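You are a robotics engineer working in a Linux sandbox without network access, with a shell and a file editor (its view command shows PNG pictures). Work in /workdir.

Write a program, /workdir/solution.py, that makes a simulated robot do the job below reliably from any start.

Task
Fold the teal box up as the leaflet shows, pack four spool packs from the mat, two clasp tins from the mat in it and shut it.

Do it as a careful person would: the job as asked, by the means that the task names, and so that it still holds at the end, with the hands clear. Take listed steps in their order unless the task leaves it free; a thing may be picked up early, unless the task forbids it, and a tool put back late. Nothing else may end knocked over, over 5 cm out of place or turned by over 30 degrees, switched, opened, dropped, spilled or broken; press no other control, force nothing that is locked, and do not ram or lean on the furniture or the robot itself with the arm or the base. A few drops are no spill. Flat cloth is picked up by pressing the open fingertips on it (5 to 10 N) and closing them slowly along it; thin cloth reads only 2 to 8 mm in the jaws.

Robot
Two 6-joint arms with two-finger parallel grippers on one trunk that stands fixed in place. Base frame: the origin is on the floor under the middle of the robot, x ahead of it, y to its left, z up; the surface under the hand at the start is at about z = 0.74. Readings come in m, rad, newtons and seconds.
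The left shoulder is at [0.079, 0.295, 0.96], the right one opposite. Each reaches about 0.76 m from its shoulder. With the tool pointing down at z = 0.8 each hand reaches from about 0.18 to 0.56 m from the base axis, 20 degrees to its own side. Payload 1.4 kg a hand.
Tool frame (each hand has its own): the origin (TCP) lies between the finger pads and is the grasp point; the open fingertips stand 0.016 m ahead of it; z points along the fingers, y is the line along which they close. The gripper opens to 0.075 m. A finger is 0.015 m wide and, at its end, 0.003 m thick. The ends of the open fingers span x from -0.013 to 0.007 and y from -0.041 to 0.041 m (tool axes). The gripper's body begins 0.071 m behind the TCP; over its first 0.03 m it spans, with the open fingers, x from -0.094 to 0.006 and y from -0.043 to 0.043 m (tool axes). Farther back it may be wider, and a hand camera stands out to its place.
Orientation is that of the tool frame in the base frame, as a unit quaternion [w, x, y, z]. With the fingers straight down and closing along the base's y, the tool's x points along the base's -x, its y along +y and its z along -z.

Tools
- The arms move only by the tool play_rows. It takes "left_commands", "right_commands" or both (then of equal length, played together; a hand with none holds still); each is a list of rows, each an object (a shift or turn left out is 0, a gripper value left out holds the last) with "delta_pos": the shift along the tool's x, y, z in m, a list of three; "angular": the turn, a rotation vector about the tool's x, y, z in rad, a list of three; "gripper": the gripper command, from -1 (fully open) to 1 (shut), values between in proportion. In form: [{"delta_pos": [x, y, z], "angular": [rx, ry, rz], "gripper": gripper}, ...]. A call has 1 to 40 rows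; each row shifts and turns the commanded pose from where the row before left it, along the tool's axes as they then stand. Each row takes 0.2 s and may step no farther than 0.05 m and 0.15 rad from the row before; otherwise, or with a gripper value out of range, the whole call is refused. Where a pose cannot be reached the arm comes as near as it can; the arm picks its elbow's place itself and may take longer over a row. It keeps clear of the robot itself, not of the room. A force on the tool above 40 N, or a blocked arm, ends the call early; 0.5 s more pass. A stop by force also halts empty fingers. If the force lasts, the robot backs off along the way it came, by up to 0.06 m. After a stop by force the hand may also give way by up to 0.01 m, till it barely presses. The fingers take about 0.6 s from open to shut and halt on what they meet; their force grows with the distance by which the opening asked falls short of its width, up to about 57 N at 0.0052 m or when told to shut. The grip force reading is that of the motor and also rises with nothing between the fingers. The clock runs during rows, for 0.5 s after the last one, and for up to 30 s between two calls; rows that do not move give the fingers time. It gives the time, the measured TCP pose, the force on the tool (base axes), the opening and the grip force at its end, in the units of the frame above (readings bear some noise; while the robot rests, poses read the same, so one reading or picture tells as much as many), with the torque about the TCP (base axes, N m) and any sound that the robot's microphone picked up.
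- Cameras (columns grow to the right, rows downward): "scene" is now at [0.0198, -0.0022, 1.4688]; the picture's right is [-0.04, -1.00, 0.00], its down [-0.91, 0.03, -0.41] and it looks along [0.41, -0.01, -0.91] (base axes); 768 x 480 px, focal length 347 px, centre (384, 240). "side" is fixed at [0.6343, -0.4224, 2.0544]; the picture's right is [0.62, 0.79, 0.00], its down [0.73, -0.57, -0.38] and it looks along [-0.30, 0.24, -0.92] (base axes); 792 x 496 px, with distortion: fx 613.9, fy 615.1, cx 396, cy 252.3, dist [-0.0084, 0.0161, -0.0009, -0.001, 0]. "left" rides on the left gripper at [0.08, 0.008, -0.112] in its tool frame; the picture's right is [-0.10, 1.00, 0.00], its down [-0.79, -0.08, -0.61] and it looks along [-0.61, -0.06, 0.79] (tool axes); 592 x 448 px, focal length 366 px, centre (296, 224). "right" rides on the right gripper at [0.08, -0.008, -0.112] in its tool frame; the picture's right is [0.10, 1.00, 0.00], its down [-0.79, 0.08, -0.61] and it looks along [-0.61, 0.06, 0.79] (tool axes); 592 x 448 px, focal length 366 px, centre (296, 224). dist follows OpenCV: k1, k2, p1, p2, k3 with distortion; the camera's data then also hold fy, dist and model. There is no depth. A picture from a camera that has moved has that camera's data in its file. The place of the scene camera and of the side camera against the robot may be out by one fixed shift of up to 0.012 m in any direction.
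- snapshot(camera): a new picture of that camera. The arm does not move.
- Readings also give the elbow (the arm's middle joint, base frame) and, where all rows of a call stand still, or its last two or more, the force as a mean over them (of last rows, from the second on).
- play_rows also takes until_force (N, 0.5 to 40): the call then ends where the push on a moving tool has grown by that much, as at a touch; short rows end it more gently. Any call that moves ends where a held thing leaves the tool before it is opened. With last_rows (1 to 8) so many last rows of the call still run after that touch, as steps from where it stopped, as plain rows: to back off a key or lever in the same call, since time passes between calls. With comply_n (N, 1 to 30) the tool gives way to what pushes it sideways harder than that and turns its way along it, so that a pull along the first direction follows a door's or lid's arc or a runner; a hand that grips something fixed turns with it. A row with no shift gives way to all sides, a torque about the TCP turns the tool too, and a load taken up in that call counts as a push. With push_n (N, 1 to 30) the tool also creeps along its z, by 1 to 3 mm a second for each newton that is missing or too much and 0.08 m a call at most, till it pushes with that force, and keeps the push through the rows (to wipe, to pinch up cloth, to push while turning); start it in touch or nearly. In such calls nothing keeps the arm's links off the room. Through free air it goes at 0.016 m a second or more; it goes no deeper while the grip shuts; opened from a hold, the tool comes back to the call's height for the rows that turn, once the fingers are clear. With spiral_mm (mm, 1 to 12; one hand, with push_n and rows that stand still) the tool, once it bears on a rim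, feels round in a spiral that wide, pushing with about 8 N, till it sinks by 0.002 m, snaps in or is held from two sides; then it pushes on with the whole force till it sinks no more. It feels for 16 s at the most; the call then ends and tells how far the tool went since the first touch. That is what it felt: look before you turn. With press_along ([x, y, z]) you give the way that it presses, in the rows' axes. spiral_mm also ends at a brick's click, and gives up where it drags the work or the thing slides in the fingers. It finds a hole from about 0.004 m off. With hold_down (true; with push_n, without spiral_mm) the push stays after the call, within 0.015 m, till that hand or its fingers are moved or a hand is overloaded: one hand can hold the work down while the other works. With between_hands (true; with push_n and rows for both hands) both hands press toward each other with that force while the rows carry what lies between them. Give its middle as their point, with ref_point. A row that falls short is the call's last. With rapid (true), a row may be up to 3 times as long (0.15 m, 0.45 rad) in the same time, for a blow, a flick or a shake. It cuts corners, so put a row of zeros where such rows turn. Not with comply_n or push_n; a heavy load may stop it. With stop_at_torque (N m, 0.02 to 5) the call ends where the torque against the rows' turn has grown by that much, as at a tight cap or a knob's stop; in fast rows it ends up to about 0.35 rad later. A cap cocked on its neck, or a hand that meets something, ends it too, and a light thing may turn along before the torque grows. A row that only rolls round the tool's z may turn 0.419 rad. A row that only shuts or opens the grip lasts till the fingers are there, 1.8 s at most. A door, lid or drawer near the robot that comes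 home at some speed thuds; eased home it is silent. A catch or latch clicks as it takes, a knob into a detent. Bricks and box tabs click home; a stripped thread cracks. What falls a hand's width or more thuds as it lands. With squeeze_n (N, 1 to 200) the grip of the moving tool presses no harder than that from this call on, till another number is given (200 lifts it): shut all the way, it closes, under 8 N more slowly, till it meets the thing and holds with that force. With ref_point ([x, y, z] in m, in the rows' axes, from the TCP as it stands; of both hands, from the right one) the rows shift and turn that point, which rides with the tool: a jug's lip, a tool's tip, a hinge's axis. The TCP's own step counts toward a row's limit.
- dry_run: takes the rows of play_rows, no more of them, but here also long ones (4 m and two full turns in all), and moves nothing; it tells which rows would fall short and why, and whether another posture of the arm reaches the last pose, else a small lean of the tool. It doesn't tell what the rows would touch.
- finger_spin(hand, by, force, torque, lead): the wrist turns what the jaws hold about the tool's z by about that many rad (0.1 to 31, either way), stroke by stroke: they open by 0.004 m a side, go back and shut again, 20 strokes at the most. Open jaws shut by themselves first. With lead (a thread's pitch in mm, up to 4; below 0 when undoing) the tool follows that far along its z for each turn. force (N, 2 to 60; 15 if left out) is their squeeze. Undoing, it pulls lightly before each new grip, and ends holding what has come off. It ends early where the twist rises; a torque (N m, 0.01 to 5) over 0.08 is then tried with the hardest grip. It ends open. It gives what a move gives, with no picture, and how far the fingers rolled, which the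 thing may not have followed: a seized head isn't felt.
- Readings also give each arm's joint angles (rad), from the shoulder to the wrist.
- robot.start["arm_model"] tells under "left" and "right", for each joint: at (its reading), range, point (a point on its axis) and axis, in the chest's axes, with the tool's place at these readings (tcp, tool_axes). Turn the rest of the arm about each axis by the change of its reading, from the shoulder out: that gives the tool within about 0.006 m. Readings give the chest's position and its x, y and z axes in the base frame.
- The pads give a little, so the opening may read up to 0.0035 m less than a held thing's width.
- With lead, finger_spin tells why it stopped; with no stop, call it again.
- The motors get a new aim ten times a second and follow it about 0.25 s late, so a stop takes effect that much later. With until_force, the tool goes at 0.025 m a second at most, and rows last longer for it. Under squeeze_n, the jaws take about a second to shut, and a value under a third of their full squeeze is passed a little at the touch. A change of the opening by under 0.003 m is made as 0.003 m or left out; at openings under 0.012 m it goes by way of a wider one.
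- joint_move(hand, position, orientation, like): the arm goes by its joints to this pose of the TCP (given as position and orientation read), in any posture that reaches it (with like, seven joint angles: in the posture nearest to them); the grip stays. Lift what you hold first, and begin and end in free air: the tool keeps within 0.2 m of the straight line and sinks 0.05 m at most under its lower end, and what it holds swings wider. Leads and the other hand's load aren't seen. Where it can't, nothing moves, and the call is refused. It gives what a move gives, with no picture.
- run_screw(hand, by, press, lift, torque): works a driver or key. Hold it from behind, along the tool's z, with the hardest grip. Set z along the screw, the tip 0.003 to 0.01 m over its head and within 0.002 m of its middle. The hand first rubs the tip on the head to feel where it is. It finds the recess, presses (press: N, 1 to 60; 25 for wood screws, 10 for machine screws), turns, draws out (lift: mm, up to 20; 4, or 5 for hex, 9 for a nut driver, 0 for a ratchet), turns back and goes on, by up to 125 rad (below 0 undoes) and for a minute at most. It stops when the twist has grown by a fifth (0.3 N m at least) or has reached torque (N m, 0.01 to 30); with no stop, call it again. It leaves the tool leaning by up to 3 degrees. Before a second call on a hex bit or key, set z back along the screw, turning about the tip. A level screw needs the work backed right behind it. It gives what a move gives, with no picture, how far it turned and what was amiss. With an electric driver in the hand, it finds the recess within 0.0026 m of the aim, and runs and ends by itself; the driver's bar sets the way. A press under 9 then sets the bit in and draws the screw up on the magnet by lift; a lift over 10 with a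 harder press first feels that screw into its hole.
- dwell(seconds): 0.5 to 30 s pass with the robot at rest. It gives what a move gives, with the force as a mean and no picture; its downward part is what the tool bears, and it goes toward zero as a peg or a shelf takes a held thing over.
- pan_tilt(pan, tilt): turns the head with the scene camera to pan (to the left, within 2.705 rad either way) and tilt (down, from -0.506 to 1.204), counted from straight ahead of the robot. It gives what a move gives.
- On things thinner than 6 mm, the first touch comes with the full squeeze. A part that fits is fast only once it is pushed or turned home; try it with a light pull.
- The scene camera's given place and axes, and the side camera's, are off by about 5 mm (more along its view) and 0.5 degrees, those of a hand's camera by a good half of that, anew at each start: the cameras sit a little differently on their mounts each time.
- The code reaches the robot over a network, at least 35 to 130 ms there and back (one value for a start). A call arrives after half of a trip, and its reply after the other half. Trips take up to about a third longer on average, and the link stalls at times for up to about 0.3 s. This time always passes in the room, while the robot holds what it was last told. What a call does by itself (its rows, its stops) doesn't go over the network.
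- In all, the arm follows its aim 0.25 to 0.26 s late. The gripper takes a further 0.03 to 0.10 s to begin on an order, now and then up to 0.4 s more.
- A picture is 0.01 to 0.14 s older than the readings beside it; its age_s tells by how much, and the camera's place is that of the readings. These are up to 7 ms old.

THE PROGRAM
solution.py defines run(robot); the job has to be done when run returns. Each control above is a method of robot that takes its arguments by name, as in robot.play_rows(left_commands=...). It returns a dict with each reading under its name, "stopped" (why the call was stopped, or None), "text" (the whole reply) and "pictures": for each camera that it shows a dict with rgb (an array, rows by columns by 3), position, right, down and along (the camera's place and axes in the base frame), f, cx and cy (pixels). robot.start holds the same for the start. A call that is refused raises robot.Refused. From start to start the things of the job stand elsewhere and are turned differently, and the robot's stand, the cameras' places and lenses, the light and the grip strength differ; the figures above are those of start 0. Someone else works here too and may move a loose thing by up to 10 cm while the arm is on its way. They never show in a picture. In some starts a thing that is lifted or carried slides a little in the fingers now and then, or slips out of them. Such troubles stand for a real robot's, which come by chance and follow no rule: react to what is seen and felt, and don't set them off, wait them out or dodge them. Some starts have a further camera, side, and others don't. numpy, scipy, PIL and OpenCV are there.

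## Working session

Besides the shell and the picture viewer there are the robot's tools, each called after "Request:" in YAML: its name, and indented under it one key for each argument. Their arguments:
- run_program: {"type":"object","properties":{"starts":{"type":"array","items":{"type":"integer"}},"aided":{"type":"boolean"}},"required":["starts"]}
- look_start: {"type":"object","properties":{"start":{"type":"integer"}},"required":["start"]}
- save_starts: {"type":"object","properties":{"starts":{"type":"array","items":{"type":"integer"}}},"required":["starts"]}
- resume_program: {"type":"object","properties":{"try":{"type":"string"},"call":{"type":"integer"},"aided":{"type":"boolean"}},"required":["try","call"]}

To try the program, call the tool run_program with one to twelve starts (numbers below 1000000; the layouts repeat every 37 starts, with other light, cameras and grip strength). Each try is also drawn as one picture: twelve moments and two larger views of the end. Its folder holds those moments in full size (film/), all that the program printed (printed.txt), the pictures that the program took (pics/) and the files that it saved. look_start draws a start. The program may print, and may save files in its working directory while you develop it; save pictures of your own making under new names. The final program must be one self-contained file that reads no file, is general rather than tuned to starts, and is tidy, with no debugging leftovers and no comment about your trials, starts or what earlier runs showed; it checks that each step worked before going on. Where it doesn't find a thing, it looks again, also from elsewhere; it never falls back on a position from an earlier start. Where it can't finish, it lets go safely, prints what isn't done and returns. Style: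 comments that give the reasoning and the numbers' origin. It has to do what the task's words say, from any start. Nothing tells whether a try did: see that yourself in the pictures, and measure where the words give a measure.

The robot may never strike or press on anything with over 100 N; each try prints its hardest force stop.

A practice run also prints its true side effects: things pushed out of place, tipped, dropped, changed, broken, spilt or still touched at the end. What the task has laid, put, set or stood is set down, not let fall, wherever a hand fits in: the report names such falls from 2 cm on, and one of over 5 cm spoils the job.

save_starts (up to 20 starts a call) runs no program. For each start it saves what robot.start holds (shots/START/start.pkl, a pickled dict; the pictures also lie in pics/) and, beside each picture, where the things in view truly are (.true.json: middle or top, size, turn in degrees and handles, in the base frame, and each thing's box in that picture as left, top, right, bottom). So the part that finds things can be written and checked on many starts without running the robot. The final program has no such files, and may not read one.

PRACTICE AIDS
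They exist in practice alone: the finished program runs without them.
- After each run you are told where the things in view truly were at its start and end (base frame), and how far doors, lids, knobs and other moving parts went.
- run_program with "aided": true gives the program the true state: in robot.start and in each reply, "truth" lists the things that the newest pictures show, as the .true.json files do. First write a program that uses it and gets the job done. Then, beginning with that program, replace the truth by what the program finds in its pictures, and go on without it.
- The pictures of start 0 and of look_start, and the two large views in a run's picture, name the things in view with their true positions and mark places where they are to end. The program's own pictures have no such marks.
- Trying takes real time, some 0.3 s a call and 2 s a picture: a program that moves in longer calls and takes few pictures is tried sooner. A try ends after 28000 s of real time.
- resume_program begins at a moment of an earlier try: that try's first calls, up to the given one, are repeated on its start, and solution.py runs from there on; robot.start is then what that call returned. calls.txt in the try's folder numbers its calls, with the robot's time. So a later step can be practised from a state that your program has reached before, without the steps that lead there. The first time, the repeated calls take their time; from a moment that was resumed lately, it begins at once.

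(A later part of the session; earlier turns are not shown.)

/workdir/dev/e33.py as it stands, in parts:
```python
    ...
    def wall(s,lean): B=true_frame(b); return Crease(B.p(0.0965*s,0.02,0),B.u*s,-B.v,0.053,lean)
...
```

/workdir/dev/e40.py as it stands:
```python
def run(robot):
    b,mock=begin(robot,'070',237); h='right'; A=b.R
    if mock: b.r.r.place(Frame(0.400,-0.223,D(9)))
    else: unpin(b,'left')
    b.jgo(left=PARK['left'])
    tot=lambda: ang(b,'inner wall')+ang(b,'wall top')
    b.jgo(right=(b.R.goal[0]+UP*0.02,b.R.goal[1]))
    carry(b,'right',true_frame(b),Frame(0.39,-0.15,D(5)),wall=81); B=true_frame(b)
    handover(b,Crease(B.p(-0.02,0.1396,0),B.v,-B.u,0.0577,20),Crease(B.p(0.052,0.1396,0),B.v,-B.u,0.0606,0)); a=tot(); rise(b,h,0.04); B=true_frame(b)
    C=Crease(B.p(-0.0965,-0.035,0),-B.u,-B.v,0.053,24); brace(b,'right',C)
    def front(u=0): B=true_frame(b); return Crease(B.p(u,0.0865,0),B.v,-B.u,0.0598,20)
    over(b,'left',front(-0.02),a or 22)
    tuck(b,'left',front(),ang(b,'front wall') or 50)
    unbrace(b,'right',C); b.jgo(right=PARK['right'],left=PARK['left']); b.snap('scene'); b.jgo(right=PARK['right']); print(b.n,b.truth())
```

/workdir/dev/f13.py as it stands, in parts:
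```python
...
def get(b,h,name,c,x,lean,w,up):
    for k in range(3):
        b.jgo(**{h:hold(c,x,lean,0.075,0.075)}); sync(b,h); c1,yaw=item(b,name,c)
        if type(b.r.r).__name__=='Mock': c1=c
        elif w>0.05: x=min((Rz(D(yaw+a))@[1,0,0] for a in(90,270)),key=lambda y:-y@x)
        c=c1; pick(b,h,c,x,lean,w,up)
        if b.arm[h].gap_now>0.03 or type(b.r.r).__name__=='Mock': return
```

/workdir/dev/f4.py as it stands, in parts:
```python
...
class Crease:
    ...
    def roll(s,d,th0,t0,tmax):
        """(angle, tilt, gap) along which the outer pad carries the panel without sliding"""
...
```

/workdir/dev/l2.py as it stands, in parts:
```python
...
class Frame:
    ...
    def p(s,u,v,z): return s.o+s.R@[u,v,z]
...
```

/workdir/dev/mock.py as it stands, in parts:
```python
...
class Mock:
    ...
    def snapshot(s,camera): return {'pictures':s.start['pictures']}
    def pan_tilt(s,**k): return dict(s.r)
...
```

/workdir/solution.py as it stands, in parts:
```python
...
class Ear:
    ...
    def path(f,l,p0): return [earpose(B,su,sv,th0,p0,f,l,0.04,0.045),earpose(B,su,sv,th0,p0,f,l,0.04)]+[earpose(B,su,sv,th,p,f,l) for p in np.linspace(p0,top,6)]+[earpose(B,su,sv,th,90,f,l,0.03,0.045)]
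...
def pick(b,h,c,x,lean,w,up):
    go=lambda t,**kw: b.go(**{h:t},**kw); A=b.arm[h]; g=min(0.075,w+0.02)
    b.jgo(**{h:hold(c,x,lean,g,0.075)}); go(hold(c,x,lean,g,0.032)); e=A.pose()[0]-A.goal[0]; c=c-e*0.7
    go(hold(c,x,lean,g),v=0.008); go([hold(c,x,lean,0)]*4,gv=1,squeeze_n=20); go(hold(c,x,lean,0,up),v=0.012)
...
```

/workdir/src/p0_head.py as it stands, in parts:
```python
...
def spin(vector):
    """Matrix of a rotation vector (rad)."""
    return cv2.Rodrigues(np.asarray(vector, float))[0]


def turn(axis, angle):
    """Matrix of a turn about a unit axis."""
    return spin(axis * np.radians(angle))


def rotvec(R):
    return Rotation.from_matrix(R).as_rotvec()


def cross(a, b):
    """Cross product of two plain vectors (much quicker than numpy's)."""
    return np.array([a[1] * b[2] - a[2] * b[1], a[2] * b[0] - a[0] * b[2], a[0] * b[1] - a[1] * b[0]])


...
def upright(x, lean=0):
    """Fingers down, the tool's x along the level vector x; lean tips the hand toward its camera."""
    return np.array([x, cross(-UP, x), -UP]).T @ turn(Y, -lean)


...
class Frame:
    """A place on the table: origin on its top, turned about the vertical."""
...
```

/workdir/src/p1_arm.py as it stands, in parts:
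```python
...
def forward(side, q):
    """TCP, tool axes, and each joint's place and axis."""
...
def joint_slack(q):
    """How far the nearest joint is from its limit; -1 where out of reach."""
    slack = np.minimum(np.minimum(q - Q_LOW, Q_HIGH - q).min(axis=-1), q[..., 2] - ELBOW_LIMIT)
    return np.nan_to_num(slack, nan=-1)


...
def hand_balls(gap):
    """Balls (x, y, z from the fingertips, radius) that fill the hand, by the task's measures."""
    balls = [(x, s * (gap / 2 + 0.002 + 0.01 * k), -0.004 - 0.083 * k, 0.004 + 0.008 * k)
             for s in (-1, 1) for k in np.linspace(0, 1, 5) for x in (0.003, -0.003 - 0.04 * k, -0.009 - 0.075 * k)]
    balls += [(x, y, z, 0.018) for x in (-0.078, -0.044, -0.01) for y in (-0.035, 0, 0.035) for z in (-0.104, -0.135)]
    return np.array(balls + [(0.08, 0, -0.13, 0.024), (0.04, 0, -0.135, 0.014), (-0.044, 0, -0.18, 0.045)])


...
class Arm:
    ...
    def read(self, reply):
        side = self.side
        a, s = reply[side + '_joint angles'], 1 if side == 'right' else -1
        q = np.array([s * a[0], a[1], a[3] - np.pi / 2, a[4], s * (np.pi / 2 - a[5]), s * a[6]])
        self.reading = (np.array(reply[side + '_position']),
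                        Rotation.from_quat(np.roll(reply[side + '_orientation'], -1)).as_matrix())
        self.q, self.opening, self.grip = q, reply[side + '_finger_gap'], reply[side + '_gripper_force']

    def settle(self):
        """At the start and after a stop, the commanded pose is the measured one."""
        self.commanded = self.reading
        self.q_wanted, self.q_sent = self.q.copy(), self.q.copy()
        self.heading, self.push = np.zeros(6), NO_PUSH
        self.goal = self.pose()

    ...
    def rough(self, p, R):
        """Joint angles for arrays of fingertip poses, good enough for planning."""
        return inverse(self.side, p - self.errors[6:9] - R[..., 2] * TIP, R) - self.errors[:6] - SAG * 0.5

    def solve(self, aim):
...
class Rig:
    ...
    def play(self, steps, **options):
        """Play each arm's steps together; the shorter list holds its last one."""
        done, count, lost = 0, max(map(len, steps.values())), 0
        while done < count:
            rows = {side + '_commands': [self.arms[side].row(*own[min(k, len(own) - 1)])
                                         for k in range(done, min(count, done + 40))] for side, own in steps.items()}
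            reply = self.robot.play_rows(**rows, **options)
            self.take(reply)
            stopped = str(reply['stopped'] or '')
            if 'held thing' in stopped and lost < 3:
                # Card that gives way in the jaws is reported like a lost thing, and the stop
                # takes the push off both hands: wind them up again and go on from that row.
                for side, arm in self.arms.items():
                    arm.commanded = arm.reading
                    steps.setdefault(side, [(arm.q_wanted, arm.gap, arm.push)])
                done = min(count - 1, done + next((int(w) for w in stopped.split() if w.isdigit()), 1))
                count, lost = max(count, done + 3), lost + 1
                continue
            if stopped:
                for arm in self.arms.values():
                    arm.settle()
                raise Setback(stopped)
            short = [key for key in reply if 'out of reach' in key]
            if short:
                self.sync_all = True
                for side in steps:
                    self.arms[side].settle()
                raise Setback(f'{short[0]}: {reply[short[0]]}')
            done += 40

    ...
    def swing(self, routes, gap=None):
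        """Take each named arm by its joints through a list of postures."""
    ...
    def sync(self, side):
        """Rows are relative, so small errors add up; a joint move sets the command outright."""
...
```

```bash
cd /workdir/src; python3 - <<'E'
s=open('p1_arm.py').read()
s=s.replace("""                self.sync_all = True
                for side in steps:
                    self.arms[side].settle()
""","""                for side, arm in self.arms.items():
                    arm.settle()
                    self.sync(side)
""")
open('p1_arm.py','w').write(s)
E
cat > p2_box.py <<'E'

# ------------------------------------------------------------------------ box

# The box's own frame: origin under the middle of its base, x toward the far side wall,
# y toward the front wall. The blank's measures were taken from close hand pictures.
BOARD = 0.003
SIDE_HINGE, FRONT_HINGE, EAR_HINGE, WING_HINGE = 0.0965, 0.0865, 0.083, 0.092
TOP_HINGE, INNER_HINGE, INNER_END = 0.1396, 0.1463, 0.1973
LID_HINGE, FLAP_HINGE = -0.14, -0.303
WALL, WING, FLAP, LID = 0.053, 0.0447, 0.0443, LID_HINGE - FLAP_HINGE
ENDS = {'near': -1, 'far': 1}

# outline: flat corners (x, y); cut: for each edge from that corner on, whether it is a cut edge
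Panel = namedtuple('Panel', 'parent hinge outward outline cut')


def make_panels():
    def panel(parent, hinge, outward, corners, mirror=(1, 1)):
        corners = np.array(corners, float)
        return Panel(parent, np.r_[np.multiply(hinge, mirror), BOARD / 2], np.r_[np.multiply(outward, mirror), 0],
                     corners[:, :2] * mirror, corners[:, 2] > 0)

    def strip(parent, y0, y1, half0, half1, cut_end=0, cut_sides=1):
        return panel(parent, (0, y0), (0, np.sign(y1 - y0)),
                     [(half0, y0, cut_sides), (half1, y1, cut_end), (-half1, y1, cut_sides), (-half0, y0, 0)])

    panels = {'base': strip(None, -FRONT_HINGE, FRONT_HINGE, SIDE_HINGE, SIDE_HINGE, cut_sides=0),
              'front wall': strip('base', FRONT_HINGE, TOP_HINGE, 0.098, 0.098),
              'wall top': strip('front wall', TOP_HINGE, INNER_HINGE, 0.0935, 0.0935),
              'inner wall': strip('wall top', INNER_HINGE, INNER_END, 0.0935, 0.0906, cut_end=1),
              'back wall': strip('base', -FRONT_HINGE, LID_HINGE, SIDE_HINGE, SIDE_HINGE),
              'lid': strip('back wall', LID_HINGE, FLAP_HINGE, 0.093, 0.093, cut_sides=0),
              'flap': strip('lid', FLAP_HINGE, FLAP_HINGE - FLAP, 0.0876, 0.0757, cut_end=1)}
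    for end, s in ENDS.items():
        panels[end + ' wall'] = panel('base', (SIDE_HINGE, 0), (1, 0), [
            (SIDE_HINGE, -0.0835, 0), (0.1495, -0.0835, 1), (0.1495, 0.0835, 0), (SIDE_HINGE, 0.0835, 0)], (s, 1))
        for which, t in (('front', 1), ('back', -1)):
            panels[f'{end} {which} ear'] = panel(end + ' wall', (0.12, EAR_HINGE), (0, 1), [
                (0.0995, EAR_HINGE, 1), (0.0995, 0.1424, 1), (0.1375, 0.1424, 1), (0.1475, 0.124, 1),
                (0.1475, EAR_HINGE, 0)], (s, t))
        panels[end + ' wing'] = panel('lid', (WING_HINGE, -0.236), (1, 0), [
            (WING_HINGE, -0.146, 1), (0.101, -0.1474, 1), (0.110, -0.153, 1), (0.1194, -0.164, 1),
            (0.1367, -0.1946, 1), (0.1367, -0.2778, 1), (WING_HINGE, -0.2954, 0)], (s, 1))
        panels[end + ' tab'] = panel('inner wall', (0.053, INNER_END), (0, 1), [
            (0.0355, INNER_END, 1), (0.038, 0.2002, 1), (0.069, 0.2002, 1), (0.071, INNER_END, 0)], (s, 1))
    return panels


PANELS = make_panels()
# A state of the box is a dict: 'x', 'y', 'yaw', and each panel's angle (0 if left out).


def frame_of(state):
    return Frame(state['x'], state['y'], state['yaw'])


def folded(state):
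    """For each panel, (R, t) that take its flat points to where they are in the box's frame."""
    moves = {None: (np.eye(3), np.zeros(3))}
    for name, panel in PANELS.items():
        R0, t0 = moves[panel.parent]
        R = turn(cross(panel.outward, UP), state.get(name, 0))
        moves[name] = (R0 @ R, t0 + R0 @ (panel.hinge - R @ panel.hinge))
    return moves


def surface_grid(outline, step=0.014):
    """Points along a flat outline and within it."""
    rim = [np.linspace(a, b, int(np.linalg.norm(b - a) / step) + 1, endpoint=False)
           for a, b in zip(outline, np.roll(outline, -1, axis=0))]
    grid = product(*(np.arange(lo + step, hi, step) for lo, hi in zip(outline.min(axis=0), outline.max(axis=0))))
    contour = outline.astype(np.float32)
    points = np.vstack(rim + [p for p in grid if cv2.pointPolygonTest(contour, p, False) > 0])
    return np.c_[points, np.full(len(points), BOARD / 2)]


FLAT_POINTS = {name: surface_grid(panel.outline) for name, panel in PANELS.items()}


def box_points(state):
    """Points all over the card, in the box's frame."""
    moves = folded(state)
    return np.vstack([points @ moves[name][0].T + moves[name][1] for name, points in FLAT_POINTS.items()])


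def box_faces(state):
    """For each panel in the base frame: its corners at mid-board, its normal and its cut edges."""
    frame, moves, faces = frame_of(state), folded(state), []
    for name, panel in PANELS.items():
        R, t = moves[name]
        faces.append((frame.place(panel.outline @ R[:, :2].T + R[:, 2] * BOARD / 2 + t), frame.R @ R[:, 2], panel.cut))
    return faces

E
cat > p3_view.py <<'E'

# --------------------------------------------------------------------- seeing

def tealness(rgb):
    """About 0.6 on the card's faces, lit or shaded; about 0 on its brown cut edges and on all else."""
    r, g, b = np.moveaxis(rgb.astype(np.float32), -1, 0)
    return (g + b - 2 * r) / (r + g + b + 30)


def disc(radius):
    return cv2.getStructuringElement(cv2.MORPH_ELLIPSE, (2 * radius + 1, 2 * radius + 1))


def in_front(points, near=0.02):
    """The part of a polygon (camera frame) that lies ahead of the camera."""
    if points[:, 2].min() >= near:
        return points
    kept = []
    for a, b in zip(points, np.roll(points, -1, axis=0)):
        if a[2] >= near:
            kept.append(a)
        if (a[2] < near) != (b[2] < near):
            kept.append(a + (b - a) * (near - a[2]) / (b[2] - a[2]))
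    return np.array(kept).reshape(-1, 3)


def back_to_front(faces, eye):
    """The order in which to paint panels: one that lies wholly behind another's plane comes first."""
    normals = np.array([n for _, n, _ in faces])
    middles = np.array([corners.mean(axis=0) for corners, _, _ in faces])
    normals *= np.sign(((eye - middles) * normals).sum(axis=1))[:, None]
    heights = [corners @ normals.T - (middles * normals).sum(axis=1) for corners, _, _ in faces]
    behind = np.array([h.max(axis=0) < BOARD for h in heights])
    ahead = np.array([h.min(axis=0) > -BOARD for h in heights])
    before = (behind & ~ahead) | (ahead & ~behind).T
    waits = (before & ~before.T).astype(float)
    urge, order = waits.sum(axis=0) - 0.1 * np.linalg.norm(middles - eye, axis=1), []
    for _ in faces:
        order.append(urge.argmin())
        urge -= waits[order[-1]]
        urge[order[-1]] = np.inf
    return order


class View:
    """A picture with its camera, reduced to where teal is seen and where that can be told."""

    FINE = 3  # the model is drawn this much finer than the picture, for sub-pixel edges

    def __init__(self, picture, place=None, axes=None, shrink=1):
        self.rgb = cv2.resize(picture['rgb'], None, fx=1 / shrink, fy=1 / shrink, interpolation=cv2.INTER_AREA)
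        self.f, self.centre = picture['f'] / shrink, np.array([picture['cx'], picture['cy']]) / shrink - 0.5
        self.place = np.array(picture['position']) if place is None else place
        given = np.array([picture['right'], picture['down'], picture['along']]).T
        self.axes = Rotation.from_matrix(given).as_matrix() if axes is None else axes
        teal = tealness(self.rgb)
        full = np.median(teal[teal > 0.3]) if (teal > 0.3).sum() > 200 else 0.6
        self.teal = np.clip(teal / (0.8 * full), 0, 1)
        # Broad dark patches may be fingers in front of the card: they tell nothing.
        dark = ((self.rgb.max(axis=2) < 90) & (self.teal < 0.5)).astype(np.uint8)
        self.known = 1 - cv2.dilate(cv2.morphologyEx(dark, cv2.MORPH_OPEN, disc(3)), disc(2)).astype(np.float32)
        self.window = np.array([[0, 0], self.teal.shape[::-1]])

    def pixels(self, points):
        seen = (points - self.place) @ self.axes
        return self.centre + self.f * seen[..., :2] / np.maximum(seen[..., 2:], 0.01)

    def on_level(self, pixels, height=0):
        """Where the rays through pixels meet the level at a height over the table."""
        slopes = (np.asarray(pixels) - self.centre) / self.f
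        rays = slopes @ self.axes[:, :2].T + self.axes[:, 2]
        return self.place + rays * (TABLE + height - self.place[2]) / np.minimum(rays[..., 2:], -1e-3)

    def from_above(self, image, xs, ys, height=0):
        """The image as a map of a level: rows go with xs, columns with ys."""
        grid = np.stack(np.broadcast_arrays(xs[:, None], ys, TABLE + height), axis=-1)
        where = self.pixels(grid).astype(np.float32)
        return cv2.remap(image, where[..., 0], where[..., 1], cv2.INTER_LINEAR)

    def hide_balls(self, centres, radii):
        depths = (centres - self.place) @ self.axes[:, 2]
        for pixel, radius, depth in zip(self.pixels(centres), radii, depths):
            if depth > 0.05 and abs(pixel).max() < 3000:
                cv2.circle(self.known, pixel.astype(int).tolist(), int(self.f * radius / depth * 1.2) + 2, 0, -1)

    def hide_polygon(self, corners):
        seen = in_front((corners - self.place) @ self.axes)
        if len(seen):
            cv2.fillPoly(self.known, [(self.centre + self.f * seen[:, :2] / seen[:, 2:]).astype(np.int32)], 0)

    def crop_to(self, points, border):
        """Compare only round these points, in a window whose sides divide by 8."""
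        pixels, size = self.pixels(points), np.array(self.teal.shape[::-1]) // 8
        low = np.clip((pixels.min(axis=0) - border) // 8, 0, size - 1).astype(int)
        self.window = 8 * np.array([low, np.clip((pixels.max(axis=0) + border) // 8 + 1, low + 1, size)], int)

    def part(self, image):
        (x0, y0), (x1, y1) = self.window
        return image[y0:y1, x0:x1]

    def draw(self, faces):
        """The box as this camera would see it: 1 on its faces, 0 on cut edges and elsewhere."""
        size = self.window[1] - self.window[0]
        canvas = np.zeros(size[::-1] * self.FINE, np.uint8)
        origin = (self.centre - self.window[0] + 0.5) * self.FINE - 0.5

        def paint(polygon, value):
            polygon = in_front(polygon)
            if len(polygon):
                pixels = origin + self.f * self.FINE * polygon[:, :2] / polygon[:, 2:]
                cv2.fillConvexPoly(canvas, (pixels * 16).round().astype(np.int32), value, cv2.LINE_8, 4)

        for k in back_to_front(faces, self.place):
            corners, normal, cut = faces[k]
            corners, half = (corners - self.place) @ self.axes, normal @ self.axes * BOARD / 2
            half = -half if half @ corners[0] > 0 else half
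            paint(corners - half, 255)
            for a, b in zip(corners[cut], np.roll(corners, -1, axis=0)[cut]):
                facing = cross(b - a, half)
                if (facing @ a) * (facing @ (a - corners.mean(axis=0))) < 0:
                    paint(np.array([a - half, b - half, b + half, a + half]), 0)
            paint(corners + half, 255)
        return cv2.resize(canvas, size.tolist(), interpolation=cv2.INTER_AREA).astype(np.float32) / 255

    def mismatch(self, faces, cell):
        """Drawing less picture, blurred over cells of that many pixels."""
        miss = (self.draw(faces) - self.part(self.teal)) * self.part(self.known)
        miss = cv2.resize(miss, None, fx=1 / cell, fy=1 / cell, interpolation=cv2.INTER_AREA)
        return cv2.GaussianBlur(miss, (0, 0), 0.8).ravel()

    def overlap(self, state):
        """The share of the model's faces that is seen teal, and their area in pixels."""
        drawn = self.draw(box_faces(state)) * self.part(self.known)
        return (drawn * self.part(self.teal)).sum() / (drawn.sum() + 1), drawn.sum()


def descend(misfit, pixel, spread, cells):
    """Gauss-Newton from coarse to fine for small changes of some values.

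    misfit(changes, cell) gives the residuals, pixel the change of each value that moves its
    edges by about a pixel, spread how far it is expected to be off. Gives changes and their
    information matrix; 0.5 is the residuals' noise, allowing for their being blurred together.
    """
    x, prior = np.zeros(len(pixel)), np.diag(1 / np.square(spread))
    for cell in cells:
        J = np.array([(misfit(x + step, cell) - misfit(x - step, cell)) / (2 * step.sum())
                      for step in np.diag(pixel) * cell * 0.6]).T / 0.5
        information = J.T @ J + prior
        step = np.linalg.solve(information, J.T @ misfit(x, cell) / 0.5 + prior @ x)
        x -= step / max(1, abs(step / pixel).max() / (3 * cell))
    return x, information


def fit_box(view, state, spreads, cells=(4, 4, 2, 2, 1, 1)):
    """The state with the named values fitted to the picture."""
    names = list(spreads)
    scale = np.linalg.norm(frame_of(state).origin - view.place) / view.f  # m per pixel
    reach = {'yaw': 0.2, 'back wall': 0.15, 'lid': 0.15, 'front wall': 0.08}  # from the axis to the farthest edge
    pixel = np.array([scale if name in 'xy' else np.degrees(scale / reach.get(name, 0.05)) for name in names])

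    def changed(changes):
        return {**state, **{name: state.get(name, 0) + change for name, change in zip(names, changes)}}

    changes, _ = descend(lambda changes, cell: view.mismatch(box_faces(changed(changes)), cell),
                         pixel, list(spreads.values()), cells)
    return changed(changes)


def misfit_of(view, state, cell=1):
    return np.square(view.mismatch(box_faces(state), cell)).sum()


def fit_camera(view, state, cells=(8, 8, 8, 4, 4, 2, 2, 1, 1, 1), spread=(0.06, 0.02)):
    """Move the view's camera till the known box fits; gives the information on (turn, shift)."""
    faces, place, axes = box_faces(state), view.place, view.axes
    depth = place[2] - TABLE

    def misfit(changes, cell):
        view.axes, view.place = axes @ spin(changes[:3]), place + changes[3:]
        return view.mismatch(faces, cell)

    changes, information = descend(misfit, np.repeat([1, depth], 3) / view.f, np.repeat(spread, 3), cells)
    misfit(changes, 8)
    return information


def search_box(view, state, yaws):
    """Find the box anew, folded as in state: lay it on the largest teal patch at each of these turns."""
    patches = cv2.morphologyEx(((view.teal > 0.5) * view.known).astype(np.uint8), cv2.MORPH_CLOSE, disc(1))
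    count, _, stats, centres = cv2.connectedComponentsWithStats(patches)
    if count < 2:
        return None
    middle = view.on_level(centres[1 + stats[1:, cv2.CC_STAT_AREA].argmax()])
    view.crop_to(middle + 0.4 * np.array([X, -X, Y, -Y]), 0)
    offset, tries = box_points(state).mean(axis=0), []
    for yaw in yaws:
        x, y, _ = middle - turn(UP, yaw) @ offset
        tries.append(fit_box(view, {**state, 'x': x, 'y': y, 'yaw': yaw}, {'x': 0.1, 'y': 0.1, 'yaw': 30}, (8, 8, 8)))
    return fit_box(view, min(tries, key=lambda found: misfit_of(view, found, 4)), {'x': 0.1, 'y': 0.1, 'yaw': 30})

E
cd /workdir; cat > dev/lib.py <<'E'
import glob,json,pickle,time,sys,os
for f in sorted(glob.glob('/workdir/src/p[0-8]*.py')): exec(compile(open(f).read(),f,'exec'))
np.set_printoptions(precision=3,suppress=True,linewidth=200)
def load(f):
    c=json.load(open(f[:-4]+'.json')); c['rgb']=cv2.imread(f)[...,::-1].copy(); return c
def overlay(v,state,z=2):
    im=v.part(v.rgb)[...,::-1].copy(); d=v.draw(box_faces(state)); k=v.part(v.known)
    m=(d-v.part(v.teal))*k; e=np.dstack([128-m*127,128-abs(m)*127,128+m*127])*(0.5+0.5*k[...,None])
    return cv2.resize(np.hstack([im,e.astype(np.uint8)]),None,fx=z,fy=z,interpolation=cv2.INTER_NEAREST)
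def montage(ims,cols,name='a'):
    h=max(i.shape[0] for i in ims); w=max(i.shape[1] for i in ims); ims=[np.pad(i,((0,h-i.shape[0]),(0,w-i.shape[1]),(0,0))) for i in ims]
    while len(ims)%cols: ims.append(ims[0]*0)
    cv2.imwrite(f'/workdir/view/{name}.png',np.vstack([np.hstack(ims[i:i+cols]) for i in range(0,len(ims),cols)]))
fmt=lambda s:' '.join(f"{k}={v*1000:.1f}" if k in 'xy' else f"{''.join(w[:2] for w in k.split())}={v:.1f}" for k,v in s.items())
E
cat > dev/v1.py <<'E'
exec(open('/workdir/dev/lib.py').read())
f=sorted(glob.glob('runs/050*/pics/*scene.png'))[0]; print(f, glob.glob('runs/0[0-4]*/pics/*scene.png')[:30])
E
python3 dev/v1.py; cat runs/060*/printed.txt | tail -2 | cut -c1-200; tail -2 runs/080*/printed.txt | cut -c1-200; tail -1 runs/088*/printed.txt;  tail -1 runs/069*/printed.txt; cat runs/060*/pics/141_scene.json
```

```text
runs/050_start9/pics/032_scene.png ['runs/020_start9/pics/000_scene.png', 'runs/020_start9/pics/004_scene.png', 'runs/005_start1/pics/000_scene.png', 'runs/026_start9/pics/000_scene.png', 'runs/026_start9/pics/004_scene.png', 'runs/025_start9/pics/000_scene.png', 'runs/025_start9/pics/004_scene.png', 'runs/007_start9/pics/000_scene.png', 'runs/007_start9/pics/004_scene.png', 'runs/036_start9/pics/000_scene.png', 'runs/036_start9/pics/004_scene.png', 'runs/006_start9/pics/000_scene.png', 'runs/006_start9/pics/004_scene.png', 'runs/019_start9/pics/000_scene.png', 'runs/019_start9/pics/004_scene.png', 'runs/009_start9/pics/000_scene.png', 'runs/009_start9/pics/004_scene.png', 'runs/023_start9/pics/000_scene.png', 'runs/023_start9/pics/004_scene.png', 'runs/021_start9/pics/000_scene.png', 'runs/021_start9/pics/004_scene.png', 'runs/003_start0/pics/000_scene.png', 'runs/003_start0/pics/003_scene.png', 'runs/012_start9/pics/000_scene.png',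 'runs/012_start9/pics/004_scene.png', 'runs/028_start9/pics/000_scene.png', 'runs/028_start9/pics/004_scene.png', 'runs/017_start9/pics/000_scene.png', 'runs/017_start9/pics/004_scene.png', 'runs/014_start9/pics/023_scene.png']
       [-0.866 , -0.3243,  0.3805],
       [-0.3732, -0.0872, -0.9237]]), 0.073, array([-0., -0., -0.,  0.,  0.,  0.])) None
286 unbraced e [-3  1  0] g74.8/0 F [-6  3 -1] [377 -169 -1] fw=35 iw=2 lfe=88 rbe=89 rfe=86 rlw=92 rs=81 wt=48
289 [377 -169 -1] lbe=89 llw=87 rbe=89 rlw=92
334 [399 -160 5] bw=35 llw=87 lf=61 rbe=90 rlw=92 rs=89
RuntimeError: stopped
{"position": [0.0185, -0.0132, 1.4688], "right": [-0.2004, -0.9797, 0.0], "down": [-0.8947, 0.183, -0.4074], "along": [0.3992, -0.0817, -0.9132], "f": 397.8, "cx": 384.0, "cy": 240.0, "age_s": 0.045}
```

```bash
cd /workdir; cat > dev/v1.py <<'E'
exec(open('/workdir/dev/lib.py').read())
t=time.time(); v=View(load('runs/020_start9/pics/004_scene.png')); s=search_box(v,{},range(-180,180,30)); print(fmt(s),time.time()-t,v.overlap(s),misfit_of(v,s))
v.crop_to(frame_of(s).place(box_points(s)),16); ims=[overlay(v,s)]; p0,a0=v.place,v.axes
t=time.time(); I=fit_camera(v,s,(2,1,1,1),(0.01,0.01)); print(v.place-p0,np.degrees(rotvec(a0.T@v.axes)),np.sqrt(np.diag(np.linalg.inv(I)))*1000,misfit_of(v,s),time.time()-t); ims.append(overlay(v,s))
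place,axes=v.place,v.axes
E={f'{e} {w} ear':89 for e in ENDS for w in('front','back')}
for f,st in (('runs/060_start9/pics/141_scene.png',{'x':0.40,'y':-0.17,'yaw':0,'near wall':70,'far wall':85,'near wing':60,'far wing':70}),
  ('runs/080_start9/pics/352_scene.png',{'x':0.39,'y':-0.15,'yaw':5,'near wall':87,'far wall':87,'near wing':88,'far wing':88,**E,'front wall':45,'wall top':55,'inner wall':5}),
  ('runs/088_start9/pics/404_scene.png',{'x':0.39,'y':-0.15,'yaw':0,'near wall':90,'far wall':90,'near wing':88,'far wing':88,**E,'front wall':90,'wall top':82,'inner wall':97,'back wall':45,'flap':55,'lid':0}),
  ('runs/096_start9/pics/608_scene.png',{'x':0.39,'y':-0.15,'yaw':0,'near wall':90,'far wall':90,'near wing':88,'far wing':88,**E,'front wall':90,'wall top':82,'inner wall':97,'back wall':88,'flap':88,'lid':85})):
    v=View(load(f),place,axes); v.crop_to(frame_of(st).place(box_points(st)),24); t=time.time()
    r=fit_box(v,st,{'x':0.03,'y':0.03,'yaw':10}); r=fit_box(v,r,{'x':0.03,'y':0.03,'yaw':10,**{k:10 for k in st if k in PANELS and 'ear' not in k}},(2,2,1,1,1)); print(fmt(r),'%.1f s'%(time.time()-t),v.overlap(r),misfit_of(v,r)); ims.append(overlay(v,r))
montage(ims,2)
E
python3 dev/v1.py
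```

```text
x=398.5 y=-149.2 ya=7.2 1.2511203289031982 (np.float32(0.9723997), np.float32(28534.781)) 2656.099
[-0.006 -0.004  0.007] [ 0.115 -0.404  0.092] [0.824 0.803 0.509 0.54  0.702 0.559] 824.6964 0.14104270935058594
x=409.3 y=-158.1 ya=-0.1 newa=70.0 fawa=77.4 newi=60.0 fawi=74.4 0.3 s (np.float32(0.9739852), np.float32(23036.883)) 963.17645
x=378.8 y=-172.6 ya=-0.2 newa=87.0 fawa=88.4 newi=88.0 fawi=90.0 nefrea=89.0 nebaea=89.0 fafrea=89.0 fabaea=89.0 frwa=18.9 wato=57.4 inwa=34.2 0.4 s (np.float32(0.9600823), np.float32(19748.553)) 991.67566
x=400.3 y=-167.1 ya=5.8 newa=90.0 fawa=90.3 newi=88.0 fawi=90.6 nefrea=89.0 nebaea=89.0 fafrea=89.0 fabaea=89.0 frwa=88.4 wato=84.0 inwa=99.4 bawa=37.3 fl=63.0 li=-1.9 0.5 s (np.float32(0.97025305), np.float32(18894.312)) 1825.9242
x=399.7 y=-165.1 ya=5.3 newa=90.0 fawa=91.5 newi=88.0 fawi=88.0 nefrea=89.0 nebaea=89.0 fafrea=89.0 fabaea=89.0 frwa=88.1 wato=81.5 inwa=97.7 bawa=91.9 fl=88.5 li=88.6 0.5 s (np.float32(0.8971628), np.float32(8501.584)) 403.41684
```

View /workdir/view/a.png

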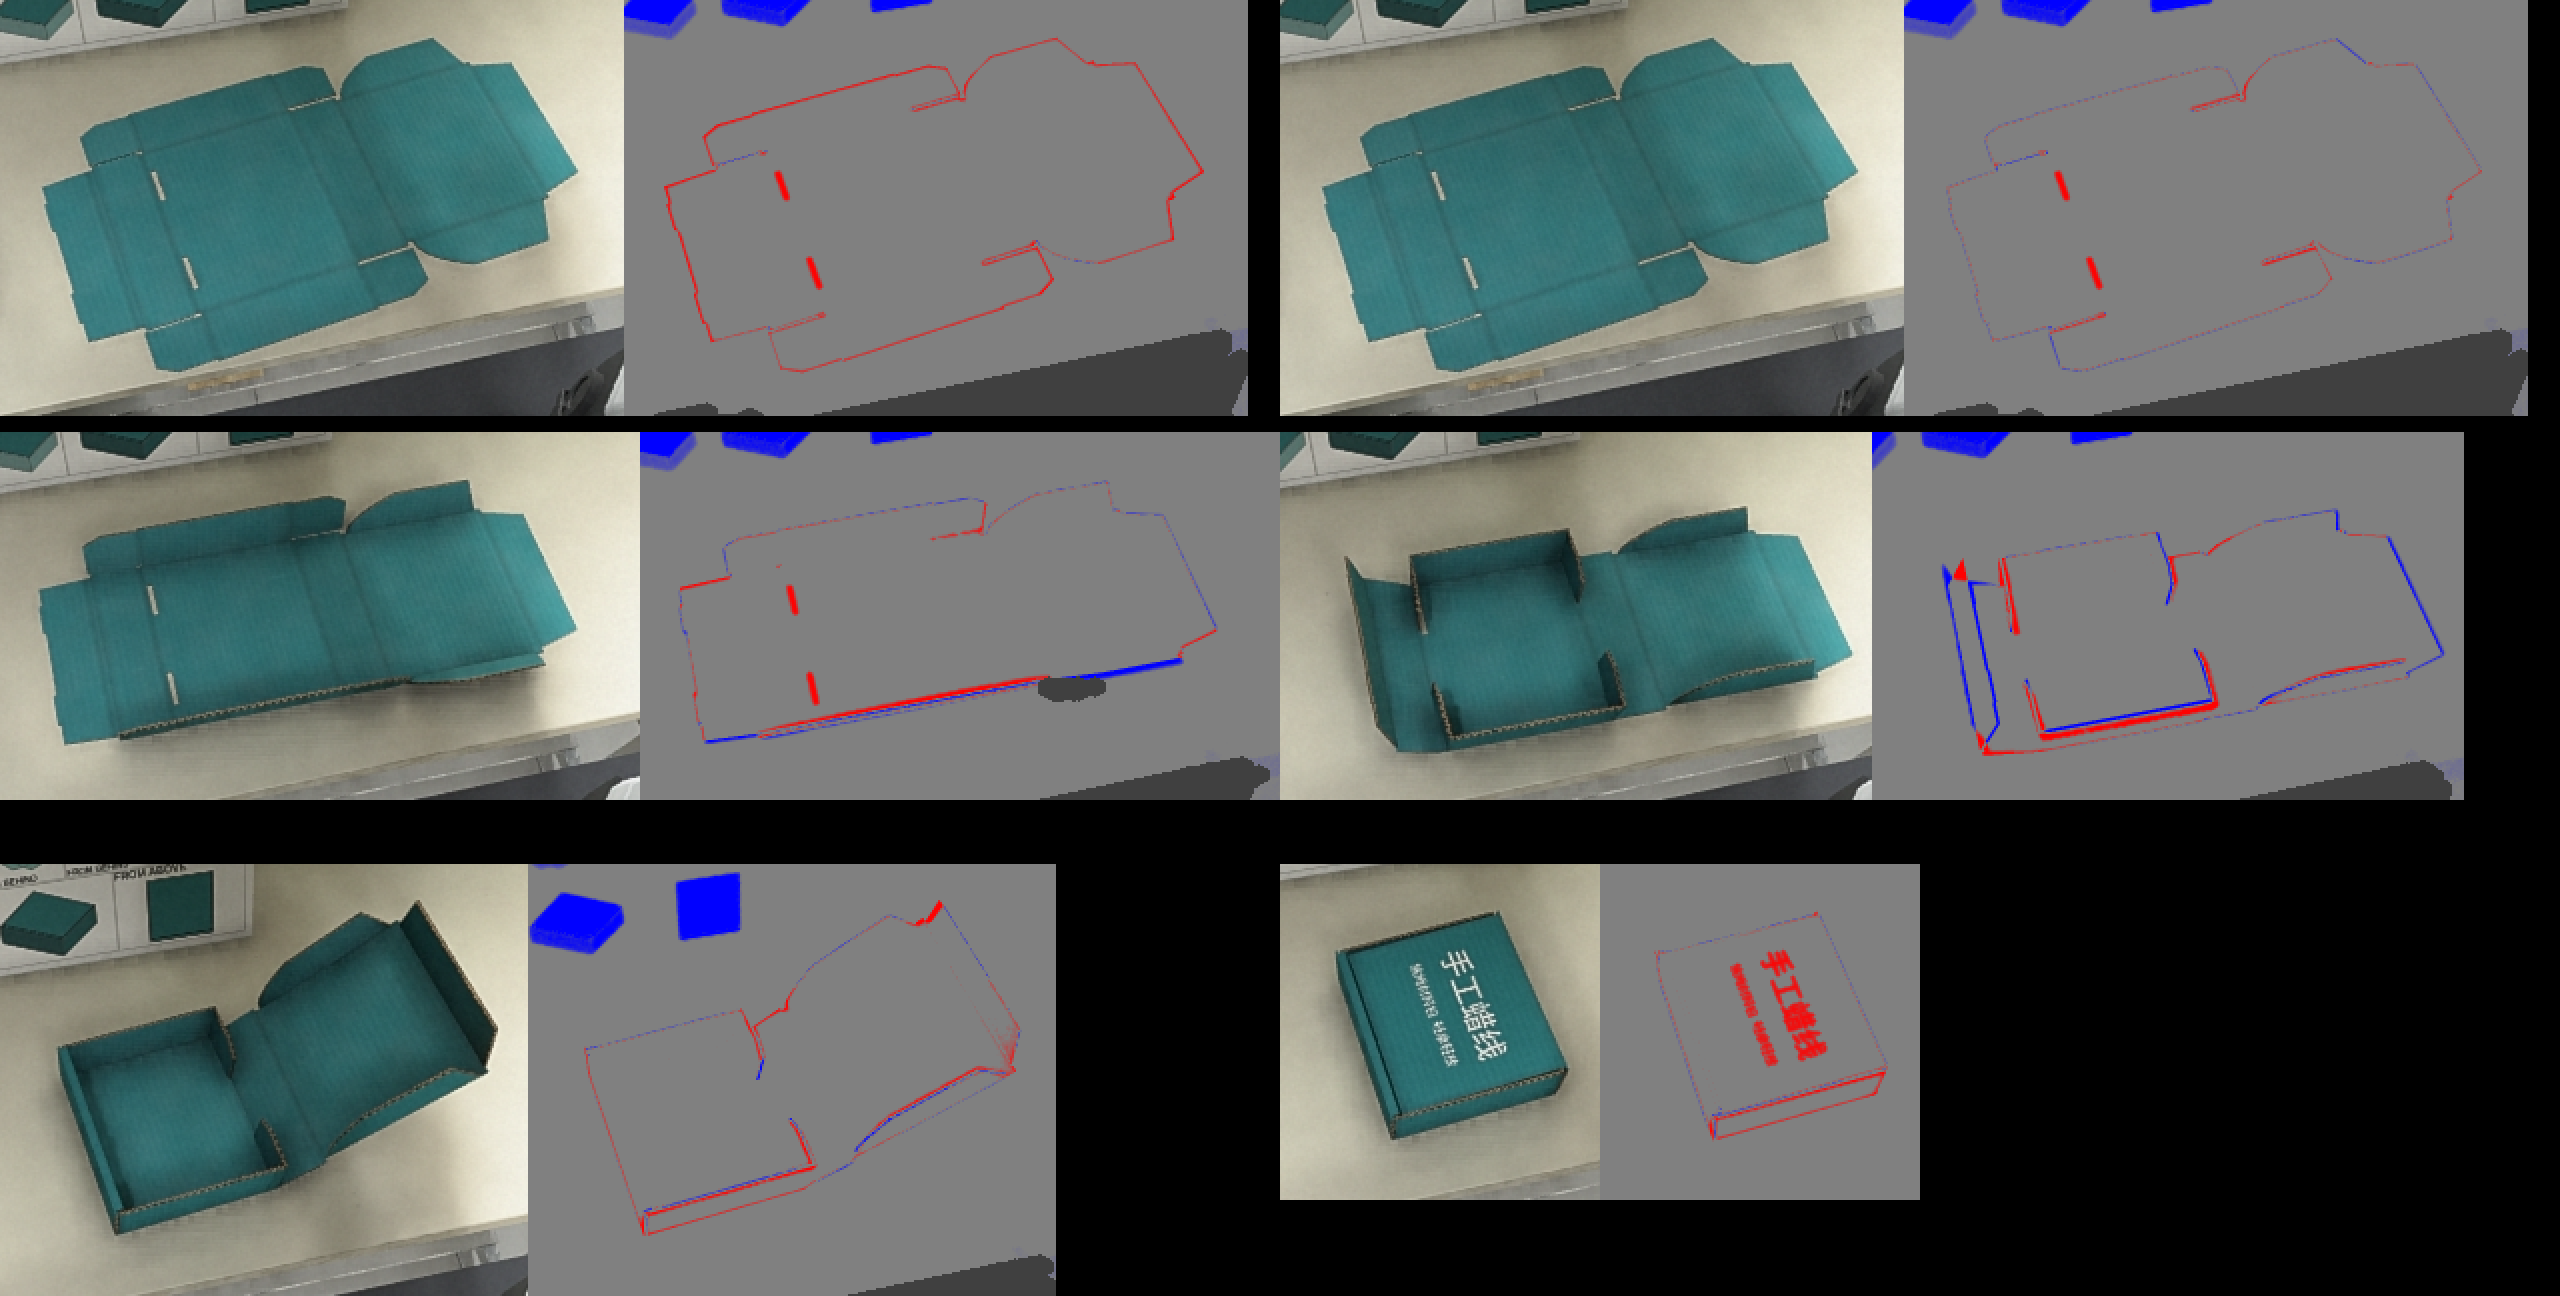

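```bash
cd /workdir
cat > dev/d1.py <<'E'
import pickle
def run(robot):
    rig=Rig(robot); rig.swing({s:[PARKED[s]] for s in SIDES}); robot.pan_tilt(pan=-0.15,tilt=1.08)
    pic=robot.snapshot(camera='scene')['pictures']['scene']; v=View(pic); box=search_box(v,{},range(-180,180,30)); print(box); log=[('scene',pic)]
    B=frame_of(box); rim=B.place(np.vstack([np.c_[p.outline,np.zeros(len(p.outline))][p.cut] for p in PANELS.values()])); rg=np.random.default_rng(0)
    for side in SIDES:
        arm=rig.arms[side]; n=6000
        p=np.c_[rg.uniform(0.25,0.6,n),rg.uniform(-0.5,0.3,n),TABLE+rg.uniform(0.075,0.15,n)]
        R=(Rotation.from_rotvec(np.c_[rg.uniform(-0.75,0.75,(n,2)),np.zeros(n)])*Rotation.from_rotvec(np.outer(rg.uniform(-np.pi,np.pi,n),UP))).as_matrix()@upright(-X)
        q=arm.rough(p,R); H=hand_balls(0); W=p[:,None]+H[:,:3]@R.transpose(0,2,1)
        ok=(joint_slack(q)>0.15)&((W[...,2]-H[:,3]).min(1)>TABLE+0.065)&((W[...,0]+H[:,3]).max(1)<box['x']+0.18)&((W[...,0]-H[:,3]).min(1)>0.2)
        S=(rim-(p+R@(LENS_PLACE[side]-UP*TIP))[:,None])@(R@LENS_AXES[side]); u=S[...,:2]/np.maximum(S[...,2:],1e-3)
        vis=((abs(u[...,0])<0.75)&(u[...,1]>-0.56)&(u[...,1]<abs(u[...,0])*0.8-0.2)&(u[...,1]<0.3)&(S[...,2]<0.5)).sum(1)
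        ok&=vis>=12; Q=q[ok]; print(side,len(Q),vis[ok].max()); pick=[Q[vis[ok].argmax()]]
        for k in range(13): pick.append(Q[cdist(Q*[2,2,2,1,1,0.7],np.array(pick)*[2,2,2,1,1,0.7]).min(1).argmax()])
        order=[(0,pick[0])]; rest=list(enumerate(pick))[1:]
        while rest: k=np.argmin([abs(x-order[-1][1]).max() for _,x in rest]); order.append(rest.pop(k))
        def safe(a,b):
            for t in np.linspace(0,1,15):
                pp,RR=forward(side,a+(b-a)*t)[:2]; w=pp+RR[:,2]*TIP+H[:,:3]@RR.T
                if (w[:,2]-H[:,3]).min()<TABLE+0.055 or (w[:,0]+H[:,3]).max()>box['x']+0.2 or ((w[:,0]-H[:,3]<0.185)&(w[:,2]<0.9)).any(): return False
            return True
        def to(x):
            rig.swing({side:[x] if safe(arm.q_wanted,x) else [np.r_[(x[0]+arm.q_wanted[0])/2,-0.1,0.2,1.4,0,(x[5]+arm.q_wanted[5])/2],x]},gap=0 if len(log)%2 else WIDE)
        for k,x in order:
            to(x); log.append((side,k,arm.q.copy(),arm.q_sent.copy(),arm.opening,robot.snapshot(camera=side)['pictures'][side]))
        if side=='left':
            for dx,lean in((-0.05,15),(0.05,35)):
                pp=np.array([box['x']+dx,box['y']+0.35,TABLE+0.09]); x=arm.rough(pp,upright(-X,lean))
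                if joint_slack(x)>0: rig.swing({side:[np.r_[x[0],-0.1,0.2,1.4,0,0],x]},gap=WIDE); log.append(('item',0,arm.q.copy(),arm.q_sent.copy(),arm.opening,robot.snapshot(camera=side)['pictures'][side]))
        to(PARKED[side])
    pickle.dump(log,open('log.pkl','wb'))
E
cat src/p0*.py src/p1*.py src/p2*.py src/p3*.py dev/d1.py > solution.py; cat > dev/mock2.py <<'E'
import sys,os; sys.path.insert(0,'/workdir/dev')
from mock import *
os.chdir('/tmp/mock'); m=Mock(int(sys.argv[1])); m.joint_move=lambda **k: dict(m.r); G={}; exec(compile(open('/workdir/solution.py').read(),'solution.py','exec'),G); G['run'](m); print('calls',m.n)
E
for s in 0 7 16 26 29; do python3 dev/mock2.py $s; done
```

```text
{'x': np.float64(0.3337401018059906), 'y': np.float64(-0.15531024006513364), 'yaw': np.float64(-22.413025155652736)}
left 180 30
right 251 27
calls 34
{'x': np.float64(0.4780879616116865), 'y': np.float64(-0.29456292910878146), 'yaw': np.float64(-6.280924215767783)}
left 160 31
right 452 30
calls 33
{'x': np.float64(0.4570292060315918), 'y': np.float64(-0.3533726647736879), 'yaw': np.float64(155.80773578638758)}
left 172 36
right 431 32
calls 33
{'x': np.float64(0.4884936685559951), 'y': np.float64(-0.28353931379740993), 'yaw': np.float64(12.859287932216787)}
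left 171 27
right 455 36
calls 35
{'x': np.float64(0.4522676824511544), 'y': np.float64(-0.09034208538640653), 'yaw': np.float64(1.5744271456002559)}
left 309 31
right 441 29
calls 35
```

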